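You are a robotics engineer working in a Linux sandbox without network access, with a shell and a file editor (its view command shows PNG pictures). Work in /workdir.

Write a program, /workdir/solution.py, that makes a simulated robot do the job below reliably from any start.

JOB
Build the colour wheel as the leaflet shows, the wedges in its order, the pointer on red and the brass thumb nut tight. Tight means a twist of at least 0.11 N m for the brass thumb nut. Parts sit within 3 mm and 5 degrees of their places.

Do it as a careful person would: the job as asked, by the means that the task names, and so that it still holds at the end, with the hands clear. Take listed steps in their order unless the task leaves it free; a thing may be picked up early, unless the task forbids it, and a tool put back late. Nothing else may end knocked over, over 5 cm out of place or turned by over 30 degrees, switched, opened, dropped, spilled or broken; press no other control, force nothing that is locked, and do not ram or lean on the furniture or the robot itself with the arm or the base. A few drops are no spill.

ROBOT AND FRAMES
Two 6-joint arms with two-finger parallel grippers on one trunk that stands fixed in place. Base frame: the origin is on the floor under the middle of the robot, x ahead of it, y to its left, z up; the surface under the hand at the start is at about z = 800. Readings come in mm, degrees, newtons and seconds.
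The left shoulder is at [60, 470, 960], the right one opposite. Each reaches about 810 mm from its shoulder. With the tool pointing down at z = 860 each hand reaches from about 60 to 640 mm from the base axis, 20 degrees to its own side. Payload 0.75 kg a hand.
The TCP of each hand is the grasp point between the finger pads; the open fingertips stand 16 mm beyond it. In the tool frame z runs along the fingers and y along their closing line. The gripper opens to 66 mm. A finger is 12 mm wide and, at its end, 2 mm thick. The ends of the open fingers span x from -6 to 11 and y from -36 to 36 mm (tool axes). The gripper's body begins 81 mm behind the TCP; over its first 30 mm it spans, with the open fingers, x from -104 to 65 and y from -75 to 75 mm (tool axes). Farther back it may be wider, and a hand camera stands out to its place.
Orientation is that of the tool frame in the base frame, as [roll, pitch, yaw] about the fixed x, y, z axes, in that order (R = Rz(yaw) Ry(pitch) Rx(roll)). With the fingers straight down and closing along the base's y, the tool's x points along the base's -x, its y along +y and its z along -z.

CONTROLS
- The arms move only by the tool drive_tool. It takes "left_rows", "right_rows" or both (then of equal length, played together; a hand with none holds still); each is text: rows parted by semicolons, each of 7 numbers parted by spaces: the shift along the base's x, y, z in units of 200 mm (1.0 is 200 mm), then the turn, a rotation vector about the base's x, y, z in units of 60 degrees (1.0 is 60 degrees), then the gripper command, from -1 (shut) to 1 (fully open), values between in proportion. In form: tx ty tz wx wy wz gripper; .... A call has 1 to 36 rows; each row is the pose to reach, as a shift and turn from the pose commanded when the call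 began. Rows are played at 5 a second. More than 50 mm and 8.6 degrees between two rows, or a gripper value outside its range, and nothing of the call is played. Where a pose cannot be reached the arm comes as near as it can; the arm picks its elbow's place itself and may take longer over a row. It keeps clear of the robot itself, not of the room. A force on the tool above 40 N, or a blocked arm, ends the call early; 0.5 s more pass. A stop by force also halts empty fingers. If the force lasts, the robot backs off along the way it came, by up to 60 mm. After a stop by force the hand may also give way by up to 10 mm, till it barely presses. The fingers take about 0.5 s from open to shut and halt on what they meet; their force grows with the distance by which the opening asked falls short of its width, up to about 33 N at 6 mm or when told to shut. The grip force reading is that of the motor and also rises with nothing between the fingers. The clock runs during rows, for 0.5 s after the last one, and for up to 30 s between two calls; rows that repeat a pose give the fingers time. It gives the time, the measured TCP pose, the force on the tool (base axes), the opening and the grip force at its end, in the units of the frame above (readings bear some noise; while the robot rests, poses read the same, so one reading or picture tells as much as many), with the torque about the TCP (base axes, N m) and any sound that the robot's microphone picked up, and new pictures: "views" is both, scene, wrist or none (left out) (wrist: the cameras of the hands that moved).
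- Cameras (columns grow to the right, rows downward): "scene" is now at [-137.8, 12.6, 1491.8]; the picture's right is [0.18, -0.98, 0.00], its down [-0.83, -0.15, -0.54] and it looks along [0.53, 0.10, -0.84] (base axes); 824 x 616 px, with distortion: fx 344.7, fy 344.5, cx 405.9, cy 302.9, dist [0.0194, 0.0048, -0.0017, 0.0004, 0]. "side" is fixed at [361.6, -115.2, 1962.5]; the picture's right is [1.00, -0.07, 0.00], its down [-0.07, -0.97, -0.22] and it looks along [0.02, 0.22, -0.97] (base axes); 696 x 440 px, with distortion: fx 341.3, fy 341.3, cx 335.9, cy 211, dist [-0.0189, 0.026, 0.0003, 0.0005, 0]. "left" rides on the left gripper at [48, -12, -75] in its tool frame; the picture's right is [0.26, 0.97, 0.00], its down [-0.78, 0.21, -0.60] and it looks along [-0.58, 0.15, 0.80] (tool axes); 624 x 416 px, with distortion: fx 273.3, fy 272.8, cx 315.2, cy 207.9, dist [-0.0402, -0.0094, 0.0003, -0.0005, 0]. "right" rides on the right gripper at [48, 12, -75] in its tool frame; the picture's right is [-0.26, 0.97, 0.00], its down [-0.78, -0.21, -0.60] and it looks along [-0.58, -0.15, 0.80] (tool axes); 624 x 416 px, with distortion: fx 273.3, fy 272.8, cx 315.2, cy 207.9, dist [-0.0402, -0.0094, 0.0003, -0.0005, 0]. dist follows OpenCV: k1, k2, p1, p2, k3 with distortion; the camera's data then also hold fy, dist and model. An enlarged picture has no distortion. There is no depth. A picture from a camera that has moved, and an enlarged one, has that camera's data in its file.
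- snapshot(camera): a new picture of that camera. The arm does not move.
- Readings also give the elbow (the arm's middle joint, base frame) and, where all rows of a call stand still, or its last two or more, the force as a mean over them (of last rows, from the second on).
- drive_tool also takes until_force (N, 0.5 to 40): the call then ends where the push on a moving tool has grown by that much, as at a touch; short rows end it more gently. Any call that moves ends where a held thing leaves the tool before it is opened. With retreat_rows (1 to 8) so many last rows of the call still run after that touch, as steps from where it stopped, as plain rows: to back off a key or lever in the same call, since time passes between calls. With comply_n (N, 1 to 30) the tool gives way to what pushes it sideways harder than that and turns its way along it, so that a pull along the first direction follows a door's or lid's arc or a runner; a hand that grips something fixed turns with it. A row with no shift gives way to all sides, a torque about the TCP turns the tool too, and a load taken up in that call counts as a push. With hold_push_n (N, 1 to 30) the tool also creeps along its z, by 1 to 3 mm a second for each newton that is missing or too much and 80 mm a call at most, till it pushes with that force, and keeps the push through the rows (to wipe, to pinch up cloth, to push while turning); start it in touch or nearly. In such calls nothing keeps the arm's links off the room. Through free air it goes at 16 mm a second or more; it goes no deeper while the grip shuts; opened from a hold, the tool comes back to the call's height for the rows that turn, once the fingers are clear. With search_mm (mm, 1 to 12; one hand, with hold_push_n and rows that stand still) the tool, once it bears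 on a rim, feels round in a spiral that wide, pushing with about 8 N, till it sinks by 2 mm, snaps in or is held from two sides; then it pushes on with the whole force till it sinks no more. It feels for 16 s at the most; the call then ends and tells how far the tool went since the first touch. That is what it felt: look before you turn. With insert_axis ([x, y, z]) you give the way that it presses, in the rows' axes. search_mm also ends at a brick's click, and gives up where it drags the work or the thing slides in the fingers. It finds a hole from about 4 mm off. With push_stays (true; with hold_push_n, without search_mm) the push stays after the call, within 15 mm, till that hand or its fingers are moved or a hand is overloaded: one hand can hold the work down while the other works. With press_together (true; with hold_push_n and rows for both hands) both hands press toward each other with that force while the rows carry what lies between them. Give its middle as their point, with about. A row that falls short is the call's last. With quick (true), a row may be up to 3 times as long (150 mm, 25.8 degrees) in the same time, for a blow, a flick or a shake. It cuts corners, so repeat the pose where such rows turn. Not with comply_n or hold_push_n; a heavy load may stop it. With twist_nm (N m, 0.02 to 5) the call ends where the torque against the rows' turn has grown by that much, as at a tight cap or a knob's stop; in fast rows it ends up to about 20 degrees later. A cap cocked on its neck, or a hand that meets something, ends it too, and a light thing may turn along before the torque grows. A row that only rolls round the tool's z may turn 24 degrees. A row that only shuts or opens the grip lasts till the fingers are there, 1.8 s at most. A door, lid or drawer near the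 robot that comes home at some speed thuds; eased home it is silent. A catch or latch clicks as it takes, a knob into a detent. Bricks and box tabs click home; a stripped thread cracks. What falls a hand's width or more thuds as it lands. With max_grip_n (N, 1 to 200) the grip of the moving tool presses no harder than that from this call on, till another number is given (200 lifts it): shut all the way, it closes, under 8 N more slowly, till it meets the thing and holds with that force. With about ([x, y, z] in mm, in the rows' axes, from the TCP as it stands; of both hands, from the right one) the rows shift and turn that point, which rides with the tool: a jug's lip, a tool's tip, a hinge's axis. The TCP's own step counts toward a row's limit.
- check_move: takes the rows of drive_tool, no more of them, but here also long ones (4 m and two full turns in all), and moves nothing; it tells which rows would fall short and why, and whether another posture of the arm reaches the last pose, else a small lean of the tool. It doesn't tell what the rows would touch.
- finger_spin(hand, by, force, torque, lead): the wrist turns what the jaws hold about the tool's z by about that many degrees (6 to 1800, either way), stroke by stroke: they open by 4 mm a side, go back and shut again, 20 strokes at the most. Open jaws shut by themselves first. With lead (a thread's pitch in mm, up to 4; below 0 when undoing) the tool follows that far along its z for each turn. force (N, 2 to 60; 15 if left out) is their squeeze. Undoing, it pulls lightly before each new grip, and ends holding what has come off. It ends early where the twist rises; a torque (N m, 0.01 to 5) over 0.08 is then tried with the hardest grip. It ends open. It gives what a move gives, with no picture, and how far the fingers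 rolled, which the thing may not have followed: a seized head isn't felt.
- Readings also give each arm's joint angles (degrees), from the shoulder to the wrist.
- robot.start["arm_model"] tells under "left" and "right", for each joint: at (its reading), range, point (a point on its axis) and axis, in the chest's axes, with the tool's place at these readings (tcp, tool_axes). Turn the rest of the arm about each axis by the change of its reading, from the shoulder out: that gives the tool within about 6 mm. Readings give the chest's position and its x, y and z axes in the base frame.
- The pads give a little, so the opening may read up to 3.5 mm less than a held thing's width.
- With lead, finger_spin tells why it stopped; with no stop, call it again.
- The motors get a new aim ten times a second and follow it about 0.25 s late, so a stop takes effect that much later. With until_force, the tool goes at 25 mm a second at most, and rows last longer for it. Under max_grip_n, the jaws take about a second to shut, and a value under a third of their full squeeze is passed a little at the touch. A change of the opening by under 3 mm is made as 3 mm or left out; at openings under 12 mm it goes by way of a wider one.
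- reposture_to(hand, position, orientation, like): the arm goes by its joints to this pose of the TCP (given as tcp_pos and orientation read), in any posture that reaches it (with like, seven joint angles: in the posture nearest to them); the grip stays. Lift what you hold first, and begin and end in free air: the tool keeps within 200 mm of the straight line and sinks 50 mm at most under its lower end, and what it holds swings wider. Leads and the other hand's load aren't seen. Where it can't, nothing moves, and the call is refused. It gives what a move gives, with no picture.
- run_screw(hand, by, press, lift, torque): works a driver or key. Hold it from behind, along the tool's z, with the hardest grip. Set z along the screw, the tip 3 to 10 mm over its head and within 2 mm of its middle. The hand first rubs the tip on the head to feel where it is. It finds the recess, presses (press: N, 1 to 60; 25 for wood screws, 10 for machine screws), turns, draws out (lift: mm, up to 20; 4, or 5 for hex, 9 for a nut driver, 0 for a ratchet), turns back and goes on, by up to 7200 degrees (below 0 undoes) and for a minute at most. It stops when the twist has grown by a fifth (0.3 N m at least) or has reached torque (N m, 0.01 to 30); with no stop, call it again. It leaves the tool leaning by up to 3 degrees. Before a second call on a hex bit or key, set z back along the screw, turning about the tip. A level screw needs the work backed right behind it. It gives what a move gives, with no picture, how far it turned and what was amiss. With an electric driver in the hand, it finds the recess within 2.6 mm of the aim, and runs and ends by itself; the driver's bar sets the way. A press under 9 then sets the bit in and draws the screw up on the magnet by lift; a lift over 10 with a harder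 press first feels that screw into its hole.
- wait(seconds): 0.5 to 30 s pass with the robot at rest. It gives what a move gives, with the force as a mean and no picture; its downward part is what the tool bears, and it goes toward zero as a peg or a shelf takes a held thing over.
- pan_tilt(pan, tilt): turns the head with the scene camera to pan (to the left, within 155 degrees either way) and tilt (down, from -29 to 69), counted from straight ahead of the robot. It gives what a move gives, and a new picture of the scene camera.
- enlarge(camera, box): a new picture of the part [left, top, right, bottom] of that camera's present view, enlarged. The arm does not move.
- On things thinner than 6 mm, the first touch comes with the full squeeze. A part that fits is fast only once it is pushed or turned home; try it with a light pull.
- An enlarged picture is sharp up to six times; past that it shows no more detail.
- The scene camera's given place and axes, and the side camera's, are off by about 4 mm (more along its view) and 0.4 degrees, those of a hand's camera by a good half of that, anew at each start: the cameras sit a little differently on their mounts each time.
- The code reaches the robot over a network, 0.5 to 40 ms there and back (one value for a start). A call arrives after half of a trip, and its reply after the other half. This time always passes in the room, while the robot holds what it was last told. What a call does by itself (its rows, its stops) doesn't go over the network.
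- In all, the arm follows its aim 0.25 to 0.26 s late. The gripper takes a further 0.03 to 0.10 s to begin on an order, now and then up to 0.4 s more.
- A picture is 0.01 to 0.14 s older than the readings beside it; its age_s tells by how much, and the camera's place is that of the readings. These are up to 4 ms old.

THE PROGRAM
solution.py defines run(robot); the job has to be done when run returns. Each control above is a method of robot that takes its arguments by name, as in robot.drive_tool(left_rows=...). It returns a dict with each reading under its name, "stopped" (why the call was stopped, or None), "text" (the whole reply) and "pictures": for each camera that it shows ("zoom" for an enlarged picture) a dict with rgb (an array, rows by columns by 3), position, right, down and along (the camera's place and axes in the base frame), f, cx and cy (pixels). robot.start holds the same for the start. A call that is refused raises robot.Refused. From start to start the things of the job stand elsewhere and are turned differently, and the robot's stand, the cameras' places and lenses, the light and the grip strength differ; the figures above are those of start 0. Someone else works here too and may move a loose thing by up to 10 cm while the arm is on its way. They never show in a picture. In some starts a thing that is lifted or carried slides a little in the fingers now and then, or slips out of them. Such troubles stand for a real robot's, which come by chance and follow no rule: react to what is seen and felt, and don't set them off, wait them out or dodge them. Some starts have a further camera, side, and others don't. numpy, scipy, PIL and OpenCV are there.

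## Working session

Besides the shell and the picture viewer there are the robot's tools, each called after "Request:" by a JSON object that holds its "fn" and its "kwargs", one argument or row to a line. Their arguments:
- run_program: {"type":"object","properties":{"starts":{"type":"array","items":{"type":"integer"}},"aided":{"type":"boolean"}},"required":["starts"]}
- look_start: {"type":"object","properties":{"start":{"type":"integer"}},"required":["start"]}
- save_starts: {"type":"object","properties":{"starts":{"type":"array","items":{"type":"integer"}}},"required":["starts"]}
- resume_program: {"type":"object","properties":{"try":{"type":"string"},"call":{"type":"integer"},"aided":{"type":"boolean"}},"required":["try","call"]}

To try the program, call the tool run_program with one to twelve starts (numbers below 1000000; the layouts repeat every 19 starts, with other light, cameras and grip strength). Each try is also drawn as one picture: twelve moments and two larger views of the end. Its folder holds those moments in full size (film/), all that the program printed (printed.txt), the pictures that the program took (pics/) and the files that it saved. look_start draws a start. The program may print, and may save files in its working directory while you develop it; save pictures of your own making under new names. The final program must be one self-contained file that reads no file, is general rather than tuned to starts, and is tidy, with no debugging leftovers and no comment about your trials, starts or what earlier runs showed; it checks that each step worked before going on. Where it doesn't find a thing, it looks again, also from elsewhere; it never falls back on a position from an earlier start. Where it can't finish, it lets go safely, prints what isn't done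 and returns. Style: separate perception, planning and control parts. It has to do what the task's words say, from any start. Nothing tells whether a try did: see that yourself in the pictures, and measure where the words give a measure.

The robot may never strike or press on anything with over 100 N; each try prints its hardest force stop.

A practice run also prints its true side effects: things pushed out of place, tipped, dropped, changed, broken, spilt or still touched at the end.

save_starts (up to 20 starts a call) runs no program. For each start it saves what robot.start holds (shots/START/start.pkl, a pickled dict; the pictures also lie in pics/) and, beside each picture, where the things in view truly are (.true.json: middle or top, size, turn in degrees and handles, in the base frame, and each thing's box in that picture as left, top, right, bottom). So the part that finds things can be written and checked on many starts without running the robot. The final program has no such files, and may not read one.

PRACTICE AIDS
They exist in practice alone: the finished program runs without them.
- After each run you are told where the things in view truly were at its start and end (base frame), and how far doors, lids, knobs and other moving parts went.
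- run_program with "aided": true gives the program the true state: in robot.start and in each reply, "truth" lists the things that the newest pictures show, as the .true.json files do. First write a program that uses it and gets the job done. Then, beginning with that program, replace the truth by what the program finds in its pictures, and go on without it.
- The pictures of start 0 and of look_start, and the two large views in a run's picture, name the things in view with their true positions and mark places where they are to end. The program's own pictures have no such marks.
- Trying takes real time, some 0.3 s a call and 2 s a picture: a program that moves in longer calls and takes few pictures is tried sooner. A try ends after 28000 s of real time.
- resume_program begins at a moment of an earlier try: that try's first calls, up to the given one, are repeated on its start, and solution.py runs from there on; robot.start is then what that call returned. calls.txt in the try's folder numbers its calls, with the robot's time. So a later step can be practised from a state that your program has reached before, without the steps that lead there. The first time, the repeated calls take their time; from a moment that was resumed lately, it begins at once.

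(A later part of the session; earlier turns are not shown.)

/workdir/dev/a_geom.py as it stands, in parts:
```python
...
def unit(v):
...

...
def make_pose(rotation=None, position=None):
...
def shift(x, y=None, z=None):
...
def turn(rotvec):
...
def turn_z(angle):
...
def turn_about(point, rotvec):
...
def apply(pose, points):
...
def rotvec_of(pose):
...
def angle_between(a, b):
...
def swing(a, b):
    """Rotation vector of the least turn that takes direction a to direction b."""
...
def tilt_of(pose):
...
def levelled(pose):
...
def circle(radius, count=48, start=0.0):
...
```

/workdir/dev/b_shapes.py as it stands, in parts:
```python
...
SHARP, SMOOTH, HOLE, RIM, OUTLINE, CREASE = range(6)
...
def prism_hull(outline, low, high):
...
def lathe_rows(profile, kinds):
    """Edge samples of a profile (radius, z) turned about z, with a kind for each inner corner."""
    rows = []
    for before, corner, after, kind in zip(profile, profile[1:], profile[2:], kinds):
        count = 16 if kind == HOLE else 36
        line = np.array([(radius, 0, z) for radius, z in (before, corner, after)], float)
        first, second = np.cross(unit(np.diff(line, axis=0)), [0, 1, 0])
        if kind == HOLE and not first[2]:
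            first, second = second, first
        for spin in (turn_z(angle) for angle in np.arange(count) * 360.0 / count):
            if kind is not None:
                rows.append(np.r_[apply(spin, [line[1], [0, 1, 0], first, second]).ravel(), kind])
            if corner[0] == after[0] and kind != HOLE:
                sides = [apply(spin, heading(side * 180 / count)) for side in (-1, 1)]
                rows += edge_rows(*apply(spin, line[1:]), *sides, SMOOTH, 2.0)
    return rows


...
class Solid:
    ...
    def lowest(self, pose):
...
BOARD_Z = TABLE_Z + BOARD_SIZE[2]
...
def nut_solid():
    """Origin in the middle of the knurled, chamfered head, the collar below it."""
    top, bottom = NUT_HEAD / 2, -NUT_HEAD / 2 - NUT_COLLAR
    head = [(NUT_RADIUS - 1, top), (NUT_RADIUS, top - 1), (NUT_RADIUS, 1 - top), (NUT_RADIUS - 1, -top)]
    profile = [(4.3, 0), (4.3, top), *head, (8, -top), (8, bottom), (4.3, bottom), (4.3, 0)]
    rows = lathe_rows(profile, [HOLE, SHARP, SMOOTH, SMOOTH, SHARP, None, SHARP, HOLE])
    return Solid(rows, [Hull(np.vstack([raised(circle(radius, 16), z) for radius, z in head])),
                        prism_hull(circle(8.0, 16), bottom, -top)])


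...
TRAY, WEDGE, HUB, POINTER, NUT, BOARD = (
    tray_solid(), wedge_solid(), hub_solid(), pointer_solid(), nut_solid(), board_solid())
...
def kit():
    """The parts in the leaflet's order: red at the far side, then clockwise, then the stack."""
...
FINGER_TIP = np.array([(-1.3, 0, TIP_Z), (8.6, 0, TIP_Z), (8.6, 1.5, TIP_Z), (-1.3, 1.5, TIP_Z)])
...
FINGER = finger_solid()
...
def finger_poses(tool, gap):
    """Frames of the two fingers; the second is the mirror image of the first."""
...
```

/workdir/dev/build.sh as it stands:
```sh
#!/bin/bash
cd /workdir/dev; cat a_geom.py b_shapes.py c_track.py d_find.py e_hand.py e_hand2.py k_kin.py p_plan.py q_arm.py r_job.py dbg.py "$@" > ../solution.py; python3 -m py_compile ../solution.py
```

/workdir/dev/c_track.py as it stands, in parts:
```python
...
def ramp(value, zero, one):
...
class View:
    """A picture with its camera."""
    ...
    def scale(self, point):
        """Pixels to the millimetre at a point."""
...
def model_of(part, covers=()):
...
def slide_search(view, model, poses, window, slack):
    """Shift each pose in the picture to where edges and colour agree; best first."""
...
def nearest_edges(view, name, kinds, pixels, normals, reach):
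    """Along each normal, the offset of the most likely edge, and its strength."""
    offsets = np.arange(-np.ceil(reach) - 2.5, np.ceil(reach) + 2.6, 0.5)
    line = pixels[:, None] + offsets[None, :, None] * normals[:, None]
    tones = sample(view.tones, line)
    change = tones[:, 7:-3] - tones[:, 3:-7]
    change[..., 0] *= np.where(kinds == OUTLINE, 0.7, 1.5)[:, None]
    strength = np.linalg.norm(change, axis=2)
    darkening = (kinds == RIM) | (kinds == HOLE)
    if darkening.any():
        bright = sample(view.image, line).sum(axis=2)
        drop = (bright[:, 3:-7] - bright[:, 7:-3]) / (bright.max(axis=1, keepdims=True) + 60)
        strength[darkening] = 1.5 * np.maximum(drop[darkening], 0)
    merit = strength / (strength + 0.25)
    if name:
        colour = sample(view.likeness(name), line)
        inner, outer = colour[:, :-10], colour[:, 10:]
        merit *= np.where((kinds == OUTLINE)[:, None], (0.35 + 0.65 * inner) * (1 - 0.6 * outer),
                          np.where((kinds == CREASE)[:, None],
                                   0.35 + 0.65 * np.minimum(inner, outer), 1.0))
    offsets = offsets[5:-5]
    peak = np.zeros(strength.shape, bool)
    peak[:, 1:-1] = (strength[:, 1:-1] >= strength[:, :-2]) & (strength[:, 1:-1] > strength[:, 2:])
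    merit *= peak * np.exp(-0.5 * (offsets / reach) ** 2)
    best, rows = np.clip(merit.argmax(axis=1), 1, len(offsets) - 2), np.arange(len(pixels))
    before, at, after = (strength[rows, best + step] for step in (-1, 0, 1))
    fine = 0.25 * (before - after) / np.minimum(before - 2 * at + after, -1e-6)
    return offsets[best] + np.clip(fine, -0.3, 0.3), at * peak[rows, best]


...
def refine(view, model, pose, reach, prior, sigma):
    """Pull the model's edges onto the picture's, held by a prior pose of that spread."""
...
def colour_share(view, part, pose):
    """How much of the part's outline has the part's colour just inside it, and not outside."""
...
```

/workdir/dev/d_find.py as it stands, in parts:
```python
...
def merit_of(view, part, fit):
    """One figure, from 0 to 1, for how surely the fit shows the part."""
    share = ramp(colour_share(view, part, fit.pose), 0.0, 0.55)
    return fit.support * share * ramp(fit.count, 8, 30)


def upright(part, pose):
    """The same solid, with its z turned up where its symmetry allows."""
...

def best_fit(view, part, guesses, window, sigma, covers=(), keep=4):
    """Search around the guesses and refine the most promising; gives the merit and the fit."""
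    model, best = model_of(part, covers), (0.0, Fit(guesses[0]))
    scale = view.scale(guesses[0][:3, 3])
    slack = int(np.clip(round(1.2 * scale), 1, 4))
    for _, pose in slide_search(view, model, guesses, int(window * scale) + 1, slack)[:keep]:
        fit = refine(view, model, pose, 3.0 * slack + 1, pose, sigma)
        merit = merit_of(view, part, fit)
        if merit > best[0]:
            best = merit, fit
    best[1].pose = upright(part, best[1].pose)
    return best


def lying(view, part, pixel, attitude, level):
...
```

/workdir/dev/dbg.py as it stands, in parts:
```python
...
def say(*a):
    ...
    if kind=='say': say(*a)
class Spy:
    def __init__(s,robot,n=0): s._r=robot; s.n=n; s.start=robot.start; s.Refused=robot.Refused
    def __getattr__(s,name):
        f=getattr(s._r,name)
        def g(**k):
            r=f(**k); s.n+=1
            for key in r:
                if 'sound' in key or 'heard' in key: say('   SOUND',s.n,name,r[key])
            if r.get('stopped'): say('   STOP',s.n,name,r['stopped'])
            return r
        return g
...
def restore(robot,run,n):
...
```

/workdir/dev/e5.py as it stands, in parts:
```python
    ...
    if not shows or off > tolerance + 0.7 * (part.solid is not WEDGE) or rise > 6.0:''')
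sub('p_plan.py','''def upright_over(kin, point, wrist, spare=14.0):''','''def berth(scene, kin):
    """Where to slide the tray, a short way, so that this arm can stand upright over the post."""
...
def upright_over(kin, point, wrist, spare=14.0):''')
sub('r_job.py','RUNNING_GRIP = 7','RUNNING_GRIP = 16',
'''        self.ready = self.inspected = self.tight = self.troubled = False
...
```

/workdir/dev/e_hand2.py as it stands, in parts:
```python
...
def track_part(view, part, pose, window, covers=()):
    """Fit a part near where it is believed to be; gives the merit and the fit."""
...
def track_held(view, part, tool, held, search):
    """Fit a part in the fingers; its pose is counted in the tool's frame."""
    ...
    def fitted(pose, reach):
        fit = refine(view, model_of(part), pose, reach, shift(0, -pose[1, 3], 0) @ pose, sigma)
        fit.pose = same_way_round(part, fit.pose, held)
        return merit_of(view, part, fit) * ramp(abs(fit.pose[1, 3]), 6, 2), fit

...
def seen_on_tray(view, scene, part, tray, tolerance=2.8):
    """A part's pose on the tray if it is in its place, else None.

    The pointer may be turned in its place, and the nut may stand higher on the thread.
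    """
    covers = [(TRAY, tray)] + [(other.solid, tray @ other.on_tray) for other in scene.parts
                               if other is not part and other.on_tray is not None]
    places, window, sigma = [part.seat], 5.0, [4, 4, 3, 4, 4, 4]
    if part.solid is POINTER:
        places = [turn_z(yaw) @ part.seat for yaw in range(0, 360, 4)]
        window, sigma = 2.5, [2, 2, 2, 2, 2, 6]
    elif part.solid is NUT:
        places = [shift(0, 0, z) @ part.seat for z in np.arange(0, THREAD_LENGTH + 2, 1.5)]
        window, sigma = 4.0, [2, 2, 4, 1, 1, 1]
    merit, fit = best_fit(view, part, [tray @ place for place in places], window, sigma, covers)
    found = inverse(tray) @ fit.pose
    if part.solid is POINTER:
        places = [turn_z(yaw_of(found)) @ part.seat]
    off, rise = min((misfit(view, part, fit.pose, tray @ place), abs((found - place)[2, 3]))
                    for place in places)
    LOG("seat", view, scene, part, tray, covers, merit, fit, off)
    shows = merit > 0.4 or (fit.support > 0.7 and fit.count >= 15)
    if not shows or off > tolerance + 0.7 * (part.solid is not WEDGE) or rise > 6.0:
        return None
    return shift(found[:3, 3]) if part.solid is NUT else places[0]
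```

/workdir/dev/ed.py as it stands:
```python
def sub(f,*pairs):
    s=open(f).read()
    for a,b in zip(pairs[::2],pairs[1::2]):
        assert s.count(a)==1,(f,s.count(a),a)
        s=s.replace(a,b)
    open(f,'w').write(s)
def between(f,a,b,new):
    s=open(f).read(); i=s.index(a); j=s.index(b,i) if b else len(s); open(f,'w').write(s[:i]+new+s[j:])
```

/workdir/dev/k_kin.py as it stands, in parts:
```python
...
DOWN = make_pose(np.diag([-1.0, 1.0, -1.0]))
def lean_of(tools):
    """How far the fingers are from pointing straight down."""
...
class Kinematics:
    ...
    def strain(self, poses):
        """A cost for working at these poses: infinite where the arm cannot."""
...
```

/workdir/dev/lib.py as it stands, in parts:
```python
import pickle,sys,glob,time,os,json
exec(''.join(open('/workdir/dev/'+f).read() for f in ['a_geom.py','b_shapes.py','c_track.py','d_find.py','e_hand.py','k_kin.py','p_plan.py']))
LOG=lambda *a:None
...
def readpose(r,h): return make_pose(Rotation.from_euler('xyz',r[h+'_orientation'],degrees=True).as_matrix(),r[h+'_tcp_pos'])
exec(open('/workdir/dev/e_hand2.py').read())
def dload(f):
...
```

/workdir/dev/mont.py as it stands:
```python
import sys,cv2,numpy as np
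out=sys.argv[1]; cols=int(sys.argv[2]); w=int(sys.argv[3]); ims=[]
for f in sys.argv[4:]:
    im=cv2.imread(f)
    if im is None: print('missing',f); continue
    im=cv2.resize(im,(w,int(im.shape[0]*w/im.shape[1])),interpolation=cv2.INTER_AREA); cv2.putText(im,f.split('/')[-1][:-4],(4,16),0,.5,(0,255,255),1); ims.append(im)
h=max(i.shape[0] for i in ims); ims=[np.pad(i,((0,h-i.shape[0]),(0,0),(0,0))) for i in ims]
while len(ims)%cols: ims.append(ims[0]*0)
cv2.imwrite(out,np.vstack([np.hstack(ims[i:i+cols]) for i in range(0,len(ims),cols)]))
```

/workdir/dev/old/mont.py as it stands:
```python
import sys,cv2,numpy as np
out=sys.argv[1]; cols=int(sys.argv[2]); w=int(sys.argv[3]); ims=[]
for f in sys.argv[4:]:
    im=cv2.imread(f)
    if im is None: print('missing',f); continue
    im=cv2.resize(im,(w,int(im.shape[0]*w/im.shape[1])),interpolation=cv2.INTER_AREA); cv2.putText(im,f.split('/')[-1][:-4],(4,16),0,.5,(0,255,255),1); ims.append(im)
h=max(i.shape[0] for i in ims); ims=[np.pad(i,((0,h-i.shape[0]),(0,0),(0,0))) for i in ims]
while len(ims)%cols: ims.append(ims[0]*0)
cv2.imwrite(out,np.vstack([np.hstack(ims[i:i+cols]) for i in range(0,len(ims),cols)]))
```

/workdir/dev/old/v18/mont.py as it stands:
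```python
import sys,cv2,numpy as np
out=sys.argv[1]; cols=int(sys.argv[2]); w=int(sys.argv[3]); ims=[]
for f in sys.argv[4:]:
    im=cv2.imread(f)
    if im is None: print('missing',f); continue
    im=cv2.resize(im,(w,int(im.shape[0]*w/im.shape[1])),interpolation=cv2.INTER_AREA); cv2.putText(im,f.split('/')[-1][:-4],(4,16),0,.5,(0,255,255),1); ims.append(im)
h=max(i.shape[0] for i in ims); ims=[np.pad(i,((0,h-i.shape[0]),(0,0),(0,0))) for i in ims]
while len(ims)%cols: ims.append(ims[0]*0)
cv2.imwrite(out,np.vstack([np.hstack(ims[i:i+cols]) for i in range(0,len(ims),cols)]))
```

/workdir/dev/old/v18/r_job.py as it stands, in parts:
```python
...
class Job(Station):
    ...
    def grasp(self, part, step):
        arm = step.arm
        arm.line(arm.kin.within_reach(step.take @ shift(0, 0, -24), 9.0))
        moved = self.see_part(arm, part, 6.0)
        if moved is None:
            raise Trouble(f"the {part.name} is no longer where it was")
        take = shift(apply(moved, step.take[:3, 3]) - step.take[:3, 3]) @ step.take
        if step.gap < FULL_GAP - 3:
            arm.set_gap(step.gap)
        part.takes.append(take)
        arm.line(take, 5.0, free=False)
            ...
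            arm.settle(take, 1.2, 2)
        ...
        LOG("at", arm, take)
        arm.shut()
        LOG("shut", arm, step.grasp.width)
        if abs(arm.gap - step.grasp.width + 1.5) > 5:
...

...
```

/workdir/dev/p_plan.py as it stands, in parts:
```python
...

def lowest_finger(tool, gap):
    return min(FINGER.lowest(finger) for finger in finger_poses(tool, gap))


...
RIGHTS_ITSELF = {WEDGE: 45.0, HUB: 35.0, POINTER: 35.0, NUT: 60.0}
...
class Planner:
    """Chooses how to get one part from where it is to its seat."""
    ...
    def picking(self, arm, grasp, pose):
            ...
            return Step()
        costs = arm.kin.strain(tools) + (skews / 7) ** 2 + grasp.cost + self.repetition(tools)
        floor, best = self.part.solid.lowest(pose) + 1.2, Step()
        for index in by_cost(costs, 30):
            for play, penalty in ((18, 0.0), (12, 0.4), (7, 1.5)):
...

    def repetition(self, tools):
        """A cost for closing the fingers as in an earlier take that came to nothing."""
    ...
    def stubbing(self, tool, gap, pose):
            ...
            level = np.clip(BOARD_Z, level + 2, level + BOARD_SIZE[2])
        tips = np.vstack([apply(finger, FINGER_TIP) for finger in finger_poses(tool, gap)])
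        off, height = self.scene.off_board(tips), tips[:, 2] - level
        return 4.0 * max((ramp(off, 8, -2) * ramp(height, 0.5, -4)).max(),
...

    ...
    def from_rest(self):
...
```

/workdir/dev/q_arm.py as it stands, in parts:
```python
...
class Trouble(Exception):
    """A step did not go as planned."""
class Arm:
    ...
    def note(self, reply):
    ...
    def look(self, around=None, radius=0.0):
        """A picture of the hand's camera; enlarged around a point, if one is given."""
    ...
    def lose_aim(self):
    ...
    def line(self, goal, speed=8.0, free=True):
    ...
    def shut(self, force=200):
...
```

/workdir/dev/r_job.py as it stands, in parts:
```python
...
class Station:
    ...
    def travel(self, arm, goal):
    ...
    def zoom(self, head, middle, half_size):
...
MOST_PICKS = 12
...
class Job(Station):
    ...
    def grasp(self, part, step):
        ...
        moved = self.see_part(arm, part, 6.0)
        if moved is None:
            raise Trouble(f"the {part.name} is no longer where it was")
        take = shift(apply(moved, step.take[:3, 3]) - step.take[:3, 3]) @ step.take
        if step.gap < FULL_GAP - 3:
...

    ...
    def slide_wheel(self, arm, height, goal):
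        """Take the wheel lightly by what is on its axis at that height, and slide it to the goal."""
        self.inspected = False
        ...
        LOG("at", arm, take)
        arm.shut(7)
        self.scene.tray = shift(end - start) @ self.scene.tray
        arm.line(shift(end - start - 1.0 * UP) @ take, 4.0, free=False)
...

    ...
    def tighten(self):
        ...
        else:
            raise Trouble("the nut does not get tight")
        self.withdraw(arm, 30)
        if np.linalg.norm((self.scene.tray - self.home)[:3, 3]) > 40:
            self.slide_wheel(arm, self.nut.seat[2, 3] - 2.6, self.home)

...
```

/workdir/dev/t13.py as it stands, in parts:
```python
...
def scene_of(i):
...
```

View /workdir/v/m.png

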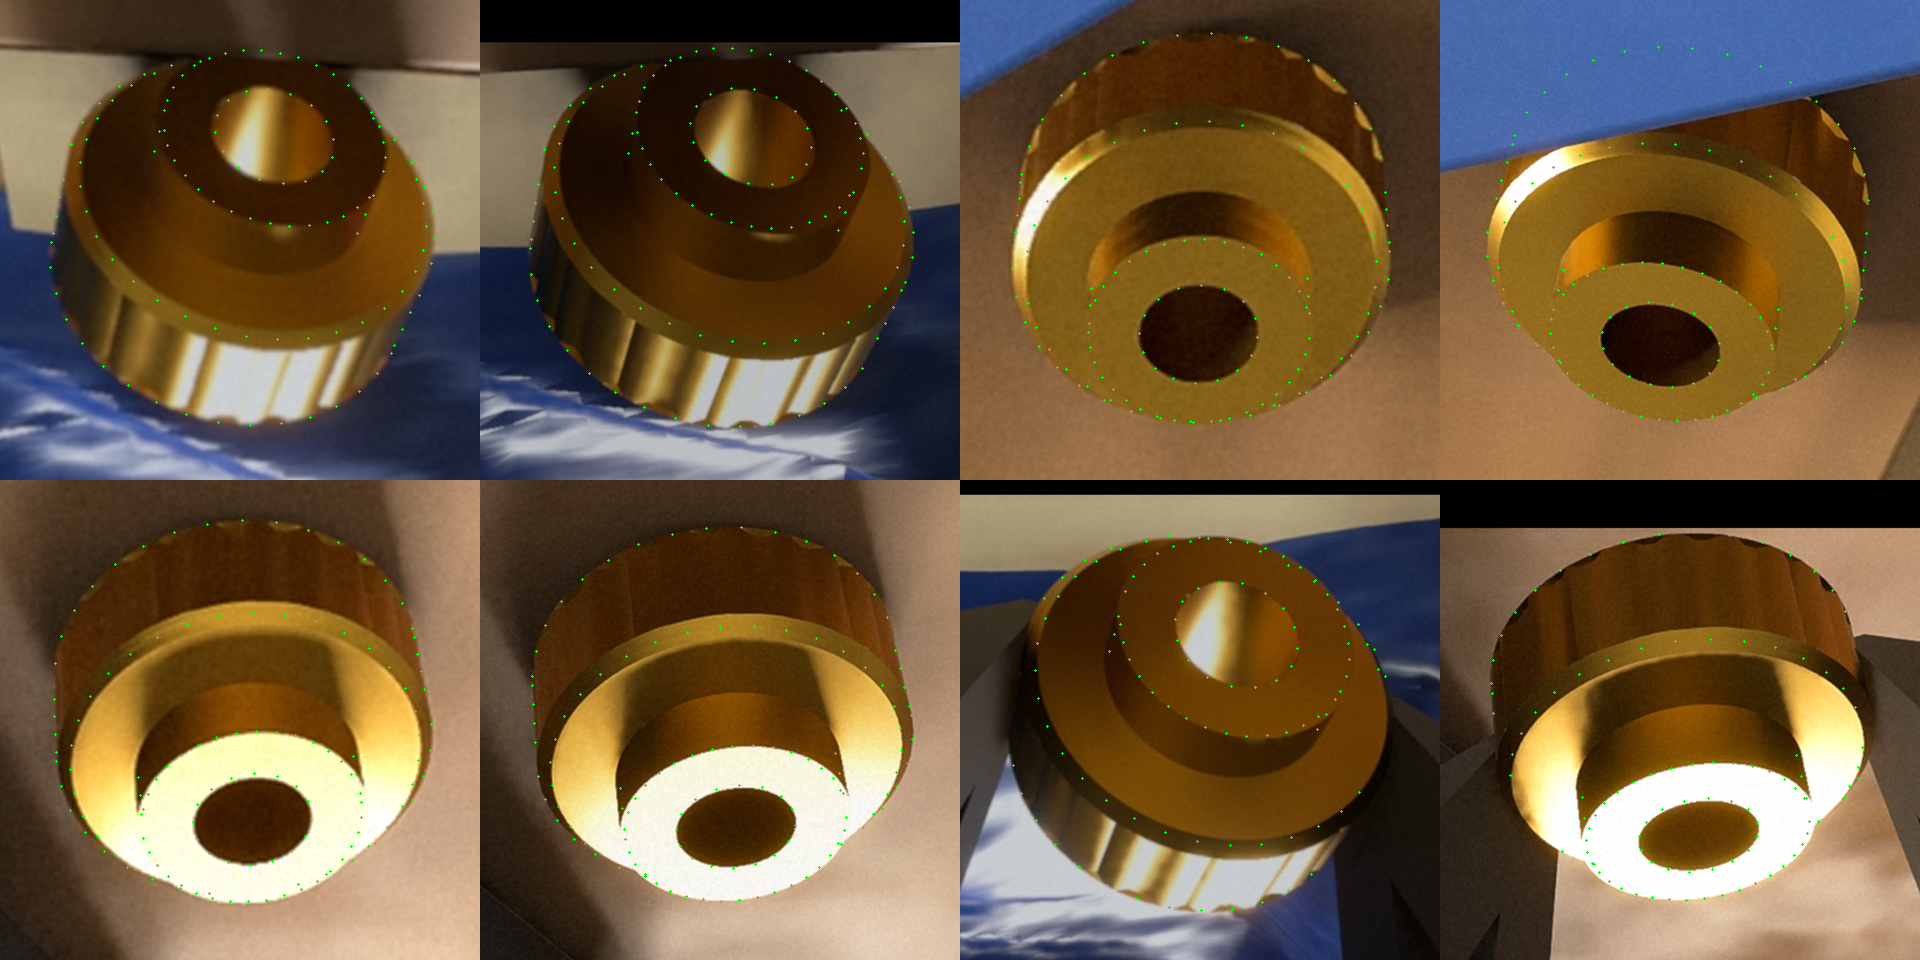

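```bash
cd /workdir/dev; cat > e6.py <<'E'
from ed import *
sub('b_shapes.py','''    profile = [(4.3, 0), (4.3, top), *head, (8, -top), (8, bottom), (4.3, bottom), (4.3, 0)]
    rows = lathe_rows(profile, [HOLE, SHARP, SMOOTH, SMOOTH, SHARP, None, SHARP, HOLE])''',
'''    profile = [(4.3, 0), (4.3, top), *head, (8.4, -top), (8.4, bottom), (4.3, bottom), (4.3, 0)]
    rows = lathe_rows(profile, [HOLE, SHARP, SMOOTH, SMOOTH, SHARP, SHARP, SHARP, HOLE])''',
'prism_hull(circle(8.0, 16), bottom, -top)','prism_hull(circle(8.4, 16), bottom, -top)',
'''            if kind is not None:
                rows.append(np.r_[apply(spin, [line[1], [0, 1, 0], first, second]).ravel(), kind])
''','''            rows.append(np.r_[apply(spin, [line[1], [0, 1, 0], first, second]).ravel(), kind])
''')
sub('c_track.py','darkening = (kinds == RIM) | (kinds == HOLE)','darkening = (kinds == RIM) | ((kinds == HOLE) & (name != "nut"))')
sub('d_find.py','''def best_fit(''','''def right_way_up(view, part, fit, sigma, covers=()):
    """The nut's head looks alike from both ends; its bore and its collar tell which is which."""
    if part.solid is not NUT or fit.support < 0.3 or fit.support + fit.bore > 1.4:
        return fit
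    model, fits = model_of(part, covers), [fit]
    flipped = fit.pose @ turn([180, 0, 0])
    guesses = [turn_about(flipped[:3, 3], lean * view.pose[:3, axis]) @ flipped
               for axis, lean in ((0, 0), (0, 9), (0, -9), (1, 9), (1, -9))]
    for _, pose in slide_search(view, model, guesses, int(3 * view.scale(flipped[:3, 3])) + 1, 4)[:2]:
        fits.append(refine(view, model, pose, 16, pose, sigma))
    return max(fits, key=lambda fit: fit.support + 0.6 * fit.bore)


def best_fit(''',
'''            best = merit, fit
    best[1].pose = upright(part, best[1].pose)
    return best
''','''            best = merit, fit
    fit = right_way_up(view, part, best[1], sigma, covers)
    fit.pose = upright(part, fit.pose)
    return merit_of(view, part, fit), fit
''')
sub('e_hand2.py','''        fit = refine(view, model_of(part), pose, reach, shift(0, -pose[1, 3], 0) @ pose, sigma)
''','''        fit = refine(view, model_of(part), pose, reach, shift(0, -pose[1, 3], 0) @ pose, sigma)
        fit = right_way_up(view, part, fit, sigma)
''',
'''    if not shows or off > tolerance + 0.7 * (part.solid is not WEDGE) or rise > 6.0:
''','''    if not shows or off > tolerance + 0.7 * (part.solid is not WEDGE) or rise > 6.0 or found[2, 2] < 0:
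''')
E
python3 e6.py; cat > t33.py <<'E'
from lib import *
nut=kit()[-1]; ims=[]; rows=[]; t=time.time(); R=[]
for f in sorted(glob.glob('/workdir/runs/01[58]*/d*_nut.pkl')+glob.glob('/workdir/runs/02[03]*/d*_nut.pkl')):
    if 'sight' in f or 'seat' in f or ('023_' in f and int(os.path.basename(f)[1:].split('_')[0])>145): continue
    v,d=dload(f)
    if 'held' in f:
        m,ft=track_held(v,nut,d['tool'],d['prior'],True); T=d['fit']
    else:
        m,ft=track_part(v,nut,d['prior'],22 if np.linalg.norm((d['prior']-d['fit'])[:3,3])>3 else 6); T=d['fit']
    a=angle_between(T[:3,2],ft.pose[:3,2]); R.append(m)
    if a>4 or m<0.65 or '023' in f: print(f[14:-4].ljust(30),'%.2f/%.2f bore %.2f angle %.0f'%(m,ft.support,ft.bore,a),(T-ft.pose)[:3,3])
print(np.mean(R),len(R),time.time()-t)
E
python3 t33.py
```

```text
015_start17/d108_held_nut      0.82/0.82 bore 0.68 angle 5 [ 0.27 -0.1  -0.89]
015_start2/d159_nut            0.90/0.90 bore 0.89 angle 5 [0.04 0.09 0.28]
015_start4/d145_nut            0.02/0.16 bore 0.00 angle 107 [ 5.65 -2.68  1.19]
015_start4/d147_nut            0.53/0.87 bore 0.88 angle 97 [3.45 1.06 3.84]
015_start4/d154_held_nut       0.85/0.85 bore 0.89 angle 4 [ 0.42 -0.14 -1.05]
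015_start4/d160_held_nut       0.90/0.90 bore 0.89 angle 4 [ 0.29 -0.09 -0.78]
015_start4/d163_held_nut       0.92/0.92 bore 0.89 angle 4 [ 0.33 -0.1  -0.91]
015_start4/d172_held_nut       0.95/0.95 bore 0.89 angle 5 [ 1.05 -0.35 -3.2 ]
015_start4/d178_held_nut       0.90/0.90 bore 0.89 angle 5 [ 0.96 -0.32 -2.86]
015_start7/d119_nut            0.82/0.82 bore 0.89 angle 4 [-0.16 -0.28  0.41]
015_start7/d122_held_nut       0.80/0.80 bore 0.89 angle 5 [-0.73 -0.21  1.02]
015_start7/d124_held_nut       0.80/0.80 bore 0.88 angle 5 [-0.69 -0.17  0.93]
018_start12/d167_nut           0.59/0.59 bore 0.38 angle 5 [-0.46 -0.12  1.5 ]
020_start13/d147_nut           0.84/0.84 bore 0.87 angle 10 [ 2.22  1.06 -2.48]
023_start13/d046_nut           0.76/0.76 bore 0.89 angle 0 [0.29 0.86 1.43]
023_start13/d047_nut           0.73/0.73 bore 0.89 angle 1 [0.5  0.87 1.29]
023_start13/d059_nut           0.32/0.59 bore 0.54 angle 175 [-7.87 -0.19  6.62]
023_start13/d062_nut           0.76/0.76 bore 0.00 angle 0 [-0.04  0.01  0.09]
023_start13/d063_nut           0.64/0.64 bore 0.00 angle 0 [ 0.06 -0.01  0.36]
023_start13/d064_nut           0.73/0.73 bore 0.87 angle 0 [ 0.55 -0.1   1.47]
023_start13/d076_nut           0.43/0.55 bore 0.00 angle 11 [ 1.68 -0.29 -0.81]
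023_start13/d077_nut           0.17/0.46 bore 0.21 angle 176 [-1.18 -0.92  0.77]
023_start13/d089_nut           0.82/0.82 bore 0.00 angle 0 [-0.09 -0.15 -0.12]
023_start13/d090_nut           0.32/0.87 bore 0.00 angle 0 [0. 0. 0.]
023_start13/d102_nut           0.32/0.32 bore 0.28 angle 93 [-0.15 -0.34  0.36]
023_start13/d120_nut           0.38/0.58 bore 0.52 angle 178 [-0.09  0.01  0.11]
023_start13/d121_nut           0.28/0.50 bore 0.55 angle 179 [-0.22  0.06  0.05]
023_start13/d122_held_nut      0.49/0.49 bore 0.39 angle 179 [ 0.36 -0.05 -0.57]
023_start13/d123_nut           0.60/0.60 bore 0.89 angle 178 [ 0.06 -0.8   1.03]
023_start13/d124_nut           0.52/0.52 bore 0.87 angle 180 [0.02 0.13 0.36]
023_start13/d136_nut           0.63/0.69 bore 0.70 angle 179 [-0.6  -0.09  0.9 ]
023_start13/d137_nut           0.58/0.65 bore 0.80 angle 2 [-0.04 -0.02  0.39]
023_start13/d138_held_nut      0.59/0.64 bore 0.69 angle 179 [ 0.09  0.11 -0.78]
023_start13/d139_held_nut      0.68/0.68 bore 0.89 angle 179 [-0.08  0.08 -0.68]
023_start13/d141_held_nut      0.67/0.67 bore 0.88 angle 179 [-0.    0.11 -0.76]
0.7870500379356583 171 58.528202533721924
```

```bash
cd /workdir/dev; cat > e7.py <<'E'
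from ed import *
sub('d_find.py','''    share = ramp(colour_share(view, part, fit.pose), 0.0, 0.55)
    return fit.support * share * ramp(fit.count, 8, 30)
''','''    share = ramp(colour_share(view, part, fit.pose) + 0.3 * fit.bore, 0.0, 0.55)
    return max(fit.support, (fit.support + fit.bore) / 2) * share * ramp(fit.count, 8, 30)
''')
sub('dbg.py','''            r=f(**k); s.n+=1
''','''            if s.n>CAP[0]: raise RuntimeError('call cap')
            r=f(**k); s.n+=1
''','class Spy:','CAP=[1100]\nclass Spy:')
E
python3 e7.py; cat > xx.py <<'E'
def run(robot):
    job=restore(robot,'023_start13',427); arm=job.arms[0]; arm.note(robot.start); arm.lose_aim()
    say(arm.tool)
    cv2.imwrite('a.jpg',arm.look().raw['rgb'][:,:,::-1])
    cv2.imwrite('b.jpg',arm.look(np.array([648,286,812.]),45).raw['rgb'][:,:,::-1])
    h=View(robot.pan_tilt(pan=15,tilt=45)['pictures']['scene'])
    cv2.imwrite('c.jpg',job.zoom(h,np.array([648,286,812.]),(50,50,20)).raw['rgb'][:,:,::-1])
    o=job.arms[1]; job.busy=o
    T=make_pose(None,[560,120,900.])@turn([55,0,0])@turn([0,-25,0])@DOWN
    job.travel(o,T); cv2.imwrite('d.jpg',o.look().raw['rgb'][:,:,::-1]); cv2.imwrite('e.jpg',o.look(np.array([648,286,812.]),50).raw['rgb'][:,:,::-1])
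E
./build.sh xx.py
```

```text
(no output)
```

Request:
{"fn": "resume_program", "kwargs": {
  "try": "023_start13",
  "call": 437,
  "aided": true
}}

```text
start 13: the program ran to its end; ended at 837 s after 7 calls; force stops 0; side effects: cw nut is still touched; picture: runs/024_start13/film.png
truly, at the start (base frame, mm): colour wheel base middle [516.0, -30.0, 843.0], turned -90.0 degrees; red wedge middle [646.0, -192.0, 818.0], turned -154.0 degrees; orange wedge middle [423.0, 160.0, 820.0], turned 13.0 degrees; yellow wedge middle [568.0, 230.0, 820.0], turned -10.0 degrees; green wedge middle [471.0, -180.0, 820.0], turned 170.0 degrees; teal wedge middle [643.0, 123.0, 821.0], turned 89.0 degrees; blue wedge middle [471.0, -325.0, 820.0], turned 86.0 degrees; purple wedge middle [500.0, 218.0, 820.0], turned -177.0 degrees; pink wedge middle [566.0, -178.0, 820.0], turned 170.0 degrees; grey hub middle [487.0, 311.0, 823.0], turned -18.0 degrees; white pointer middle [549.0, -402.0, 814.0], turned 6.0 degrees; brass thumb nut middle [639.0, 282.0, 814.0], turned -72.0 degrees; colour wheel work board middle [516.0, -30.0, 804.0], turned -90.0 degrees
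truly, at the end (base frame, mm): colour wheel base middle [489.0, -55.0, 843.0], turned -104.0 degrees; red wedge middle [553.0, -72.0, 835.0], turned -14.0 degrees; orange wedge middle [523.0, -113.0, 835.0], turned -60.0 degrees; yellow wedge middle [472.0, -121.0, 835.0], turned -105.0 degrees; green wedge middle [431.0, -89.0, 835.0], turned -150.0 degrees; teal wedge middle [425.0, -39.0, 835.0], turned 166.0 degrees; blue wedge middle [455.0, 2.0, 835.0], turned 121.0 degrees; purple wedge middle [506.0, 9.0, 835.0], turned 76.0 degrees; pink wedge middle [546.0, -22.0, 835.0], turned 31.0 degrees; grey hub middle [489.0, -55.0, 838.0], turned 75.0 degrees; white pointer middle [502.0, -271.0, 814.0], turned 55.0 degrees; brass thumb nut middle [637.0, 279.0, 814.0], turned -55.0 degrees; colour wheel work board middle [516.0, -30.0, 804.0], turned -90.0 degrees
```

```bash
cd /workdir/runs/024*; cat log.txt; python3 /workdir/dev/mont.py /workdir/v/m.png 3 624 a.jpg b.jpg c.jpg d.jpg e.jpg
```

```text
[[  1.    0.3   0.  653.6]
 [  0.3  -0.9  -0.4 291.4]
 [ -0.1   0.4  -0.9 829.3]
 [  0.    0.    0.    1. ]]
```

View /workdir/v/m.png

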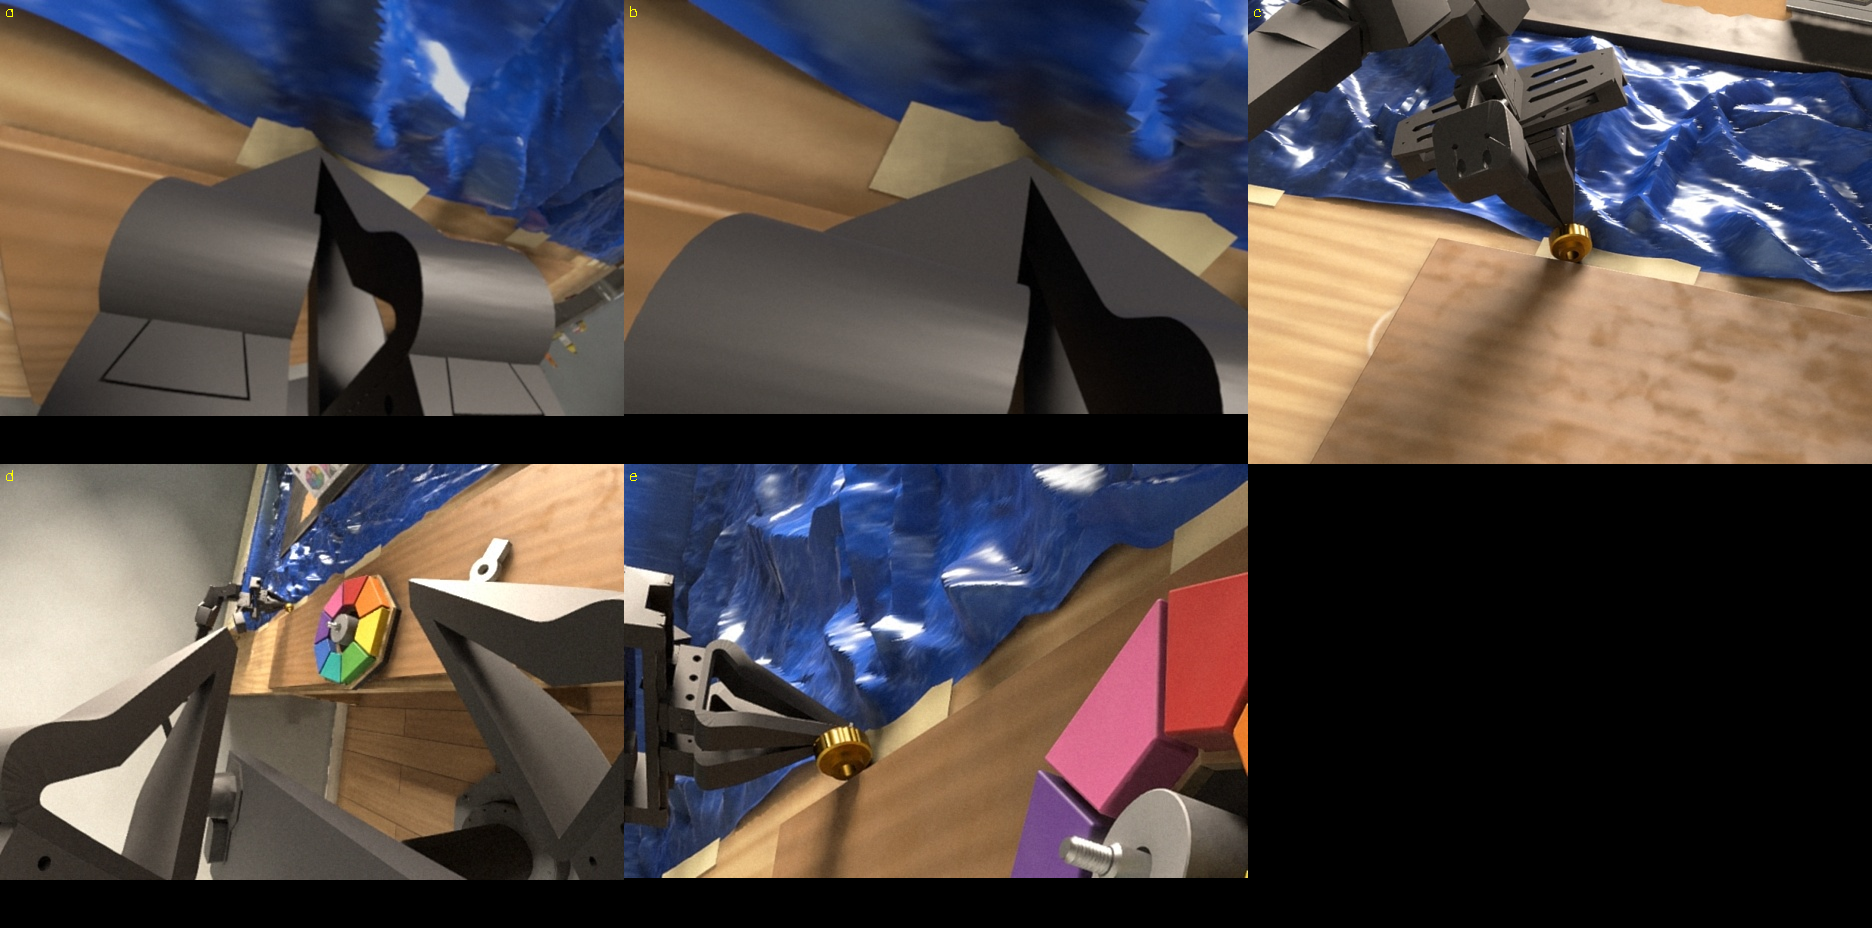

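View /workdir/runs/024_start13/film.png

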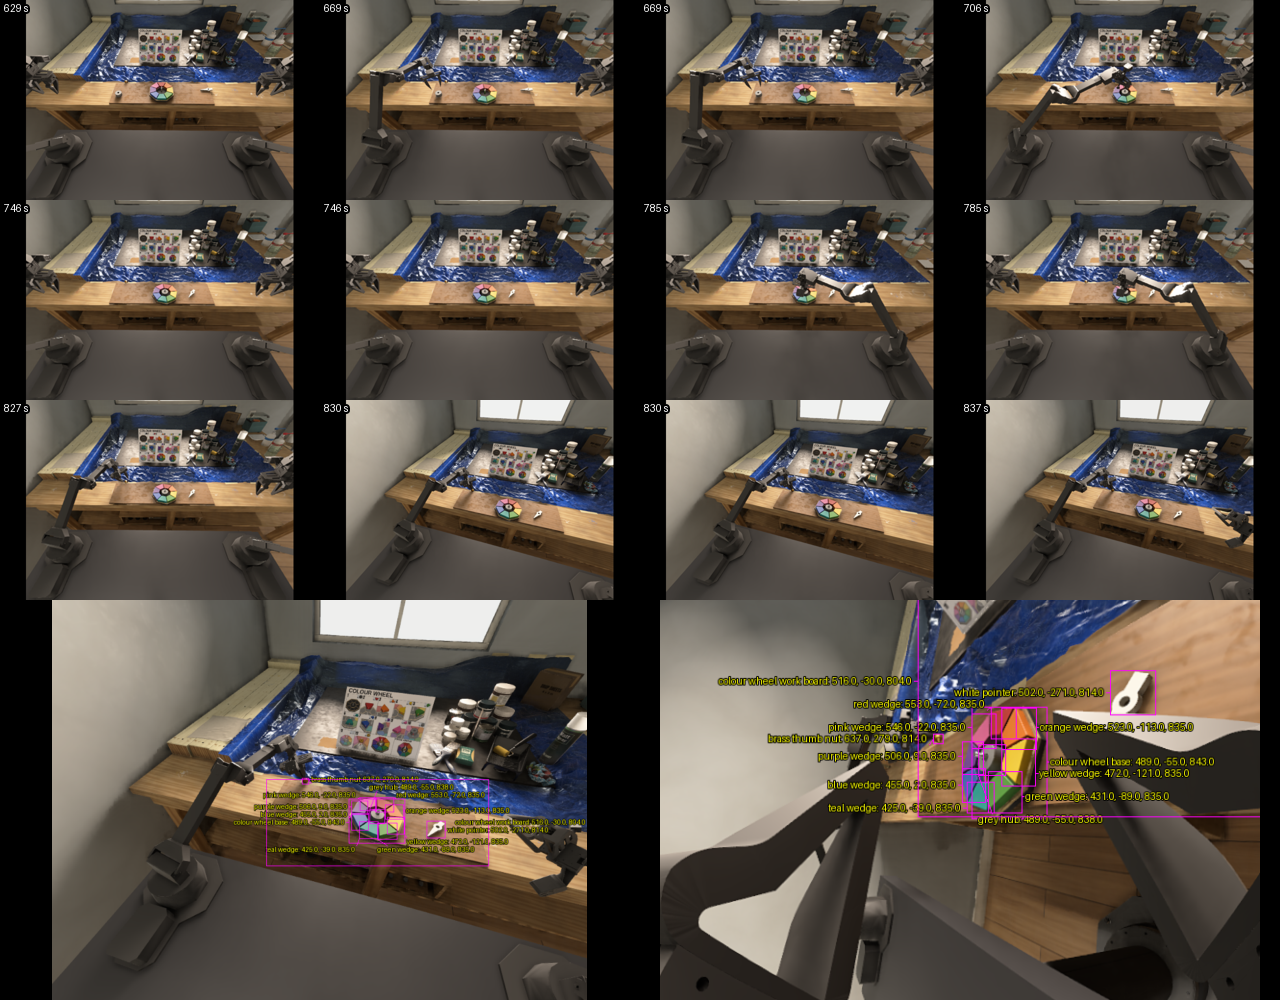

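```bash
cd /workdir/dev; cat x11.py; cat > e8.py <<'E'
from ed import *
sub('p_plan.py','''def lowest_finger(tool, gap):
    return min(FINGER.lowest(finger) for finger in finger_poses(tool, gap))
''','''def fingertips(tool, gap):
    return np.vstack([apply(finger, FINGER_TIP) for finger in finger_poses(tool, gap)])


def lowest_finger(tool, gap):
    return fingertips(tool, gap)[:, 2].min()
''',
'''        tips = np.vstack([apply(finger, FINGER_TIP) for finger in finger_poses(tool, gap)])
''','''        tips = fingertips(tool, gap)
''',
'''        costs = arm.kin.strain(tools) + (skews / 7) ** 2 + grasp.cost + self.repetition(tools)
''','''        costs = arm.kin.strain(tools) + (skews / 7) ** 2 + grasp.cost + self.repetition(tools)
        costs += self.part.round * (tools[..., 2, 1] / 0.3) ** 2
''')
sub('r_job.py','''        if moved is None:
            raise Trouble(f"the {part.name} is no longer where it was")
''','''        if moved is None or np.linalg.norm(rotvec_of(moved)) > 20:
            raise Trouble(f"the {part.name} is no longer where it was")
''',
'''        arm.shut(7)
''','''        arm.shut()
''',
'''"""Take the wheel lightly by what is on its axis at that height, and slide it to the goal."""''','''"""Take the wheel by what is on its axis at that height, and slide it to the goal."""''',
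'''        else:
            raise Trouble("the nut does not get tight")
''','''        else:
            self.picks[self.nut.name] += MOST_PICKS // 3
            raise Trouble("the nut does not get tight")
''')
E
python3 e8.py; cat t13.py
```

```text
_L=LOG
def LOG(kind,*a):
    _L(kind,*a)
    if kind in('twist','nut'):
        arm=a[0]; r=arm.robot.snapshot(camera=arm.name)
        say('      q6 %.1f'%arm.kin.solve(arm.read)[5],[(t['name'][:3],t['centre'],t['yaw'],t.get('tilt')) for t in r.get('truth',[]) if 'nut' in t['name'] or 'pointer' in t['name'] or 'base' in t['name']])
def run(robot):
    job=restore(robot,RUN,CALL); job.__dict__.setdefault('home',None)
    finish(job)
exec(open('/workdir/dev/lib.py').read())
class A:
    def __init__(s,n,st): s.name=n; s.kin=Kinematics(st['arm_model'][n],np.array(st['chest position']))
def scene_of(i):
    st=pickle.load(open(f'/workdir/shots/{i}/start.pkl','rb')); TR={}
    for f in glob.glob(f'/workdir/shots/{i}/pics/*.true.json'): TR.update({t['name']:t for t in json.load(open(f))['things']})
    sc=Scene(); b=TR['colour wheel base']; sc.tray=shift(*b['centre'][:2],824)@turn_z(b['yaw']+90); sc.board=shift(0,0,-19.5)@sc.tray
    for p in sc.parts:
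        t=TR.get(tname(p))
        if t is None: print('missing',p.name); p.pose=shift(sc.tray[0,3],300*(1 if p.name in('nut','hub','orange','yellow','teal','purple') else -1),820); continue
        yaw=t['yaw']+(90 if p.name=='pointer' else 0); c=np.array(t['centre'],float); d=c-sc.tray[:3,3]
        out=heading(0) if d[0]>80 else heading(90*np.sign(d[1])); R=turn(t['tilt']*np.cross(UP,out))@turn_z(yaw)
        p.pose=shift(c)@R@shift(-np.array({'pointer':[16,0,0],'nut':[0,0,-3]}.get(p.name,[0,0,0])))
    return sc,[A(n,st) for n in ('left','right')]
if __name__=='__main__':
  for i in map(int,sys.argv[1:]):
    sc,arms=scene_of(i); out=[]; t0=time.time()
    for p in sc.parts:
        txt=p.name[:3]+':'
        for k in range(4):
            s=Planner(sc,arms,p).from_rest()
            if s.arm is None: txt+='FAIL'; break
            txt+='%s%.0f'%(s.arm.name[0],lean_of(s.take))
            if s.spot is None: txt+='>%.0f(%.1f)'%(lean_of(p.seat@s.entry@s.grasp.tool),s.cost)+(' sw%.0f'%s.sweep if s.sweep else ''); break
            txt+='>%.0f*%s'%(lean_of(s.spot@s.grasp.tool),'t%.0f '%tilt_of(s.spot) if tilt_of(s.spot)>1 else '')
            p.pose=levelled(s.spot); p.pose[2,3]+=BOARD_Z-p.solid.lowest(p.pose)
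        p.on_tray=p.seat; out.append(txt)
    print(i,sc.tray[:2,3],*out,'%.0fs'%(time.time()-t0),flush=True)
```

```bash
cd /workdir/dev; cat > t35.py <<'E'
import sys; sys.argv=['x']
exec(open('/workdir/dev/t13.py').read())
def chain(sc,arms,p):
    txt=''; p.set_downs=0
    for k in range(5):
        s=Planner(sc,arms,p).from_rest()
        if s.arm is None: return txt+'FAIL'
        txt+='%s%.0f[%.0f,c%.0f]'%(s.arm.name[0],lean_of(s.take),lean_of(s.grasp.tool),np.degrees(np.arcsin(s.take[2,1])))
        if s.spot is None: return txt+'>%.0f(%.1f)'%(lean_of(p.seat@s.entry@s.grasp.tool),s.cost)
        t=tilt_of(s.spot); txt+='>%.0f*t%.0f(%.1f) '%(lean_of(s.spot@s.grasp.tool),t,s.cost); p.set_downs+=1
        if t<=RIGHTS_ITSELF[p.solid]+1: p.pose=levelled(s.spot)
        else: p.pose=turn_about(s.spot[:3,3],swing(s.spot[:3,2],unit(s.spot[:3,2]*[1,1,0])))@s.spot
        p.pose[2,3]+=BOARD_Z-p.solid.lowest(p.pose)
    return txt+'LOOP'
sc,arms=scene_of(13)
for p in sc.parts[:-1]: p.on_tray=p.seat
nut=sc.parts[-1]
for name,R in [('side%d'%a,turn_z(a)@turn([0,90,0])) for a in (19,90,180,270)]+[('down',turn([180,0,0]))]:
    for xy,z in (((642,283),800),((480,200),809)):
        nut.pose=shift(*xy,z-NUT.lowest(R))@R; t=time.time(); print(name,xy,chain(sc,arms,nut),'%.0fs'%(time.time()-t),flush=True)
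nut.pose=shift(480,330,820); 
for i,Rs in ((9,[turn_z(a)@turn([90,0,0]) for a in (0,90)]),(8,[turn_z(a)@turn([90,0,0]) for a in (0,90)]),(7,[turn_z(a)@R for a in (0,90) for R in (turn([0,90,0]),turn([0,-90,0]),turn([90,0,0])@turn_z(-22.5))])):
    p=sc.parts[i]; p.on_tray=None
    for R in Rs:
        p.pose=shift(480,200,809-p.solid.lowest(R))@R; t=time.time(); print(p.name,chain(sc,arms,p),'%.0fs'%(time.time()-t),flush=True)
    p.pose=shift(480,-300+(i-8)*80,820)
E
python3 t35.py
```

```text
side19 (642, 283) l16[95,c15]>35*t60(16.5) r30[30,c-0]>30(4.8) 2s
side19 (480, 200) l25[65,c0]>35*t30(9.6) r30[30,c0]>30(4.8) 2s
side90 (642, 283) l29[65,c-15]>35*t30(14.5) r30[30,c0]>30(4.8) 2s
side90 (480, 200) l30[60,c-0]>30*t30(9.4) r30[30,c0]>30(4.8) 1s
side180 (642, 283) l30[60,c-0]>30*t30(11.1) r30[30,c0]>30(4.8) 1s
side180 (480, 200) l25[65,c0]>35*t30(9.5) r30[30,c0]>30(4.8) 1s
side270 (642, 283) l21[75,c15]>45*t30(15.9) r30[30,c0]>30(4.8) 2s
side270 (480, 200) l25[65,c0]>35*t30(9.5) r30[30,c0]>30(4.8) 2s
down (642, 283) l50[130,c-0]>40*t90(37.2) l17[75,c8]>45*t30(13.6) r30[30,c0]>30(4.8) 3s
down (480, 200) l50[130,c-0]>40*t90(33.2) l17[75,c8]>45*t30(13.6) r30[30,c0]>30(4.8) 3s
pointer FAIL 1s
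pointer FAIL 1s
hub l47[45,c-15]>45(5.9) 0s
hub l20[70,c0]>40*t30(8.1) l30[30,c-0]>30(2.4) 1s
pink l0[90,c0]>45*t45(12.0) l30[30,c0]>31(2.5) 1s
pink l0[90,c-0]>45*t45(12.0) l30[30,c0]>31(2.5) 1s
pink l21[75,c16]>45*t30(10.1) l30[30,c-0]>31(2.5) 1s
pink l0[90,c0]>45*t45(12.0) l30[30,c0]>31(2.5) 1s
pink l0[90,c-0]>45*t45(12.0) l30[30,c0]>31(2.5) 1s
pink l33[65,c-22]>35*t30(8.5) l30[30,c-0]>31(2.5) 1s
```

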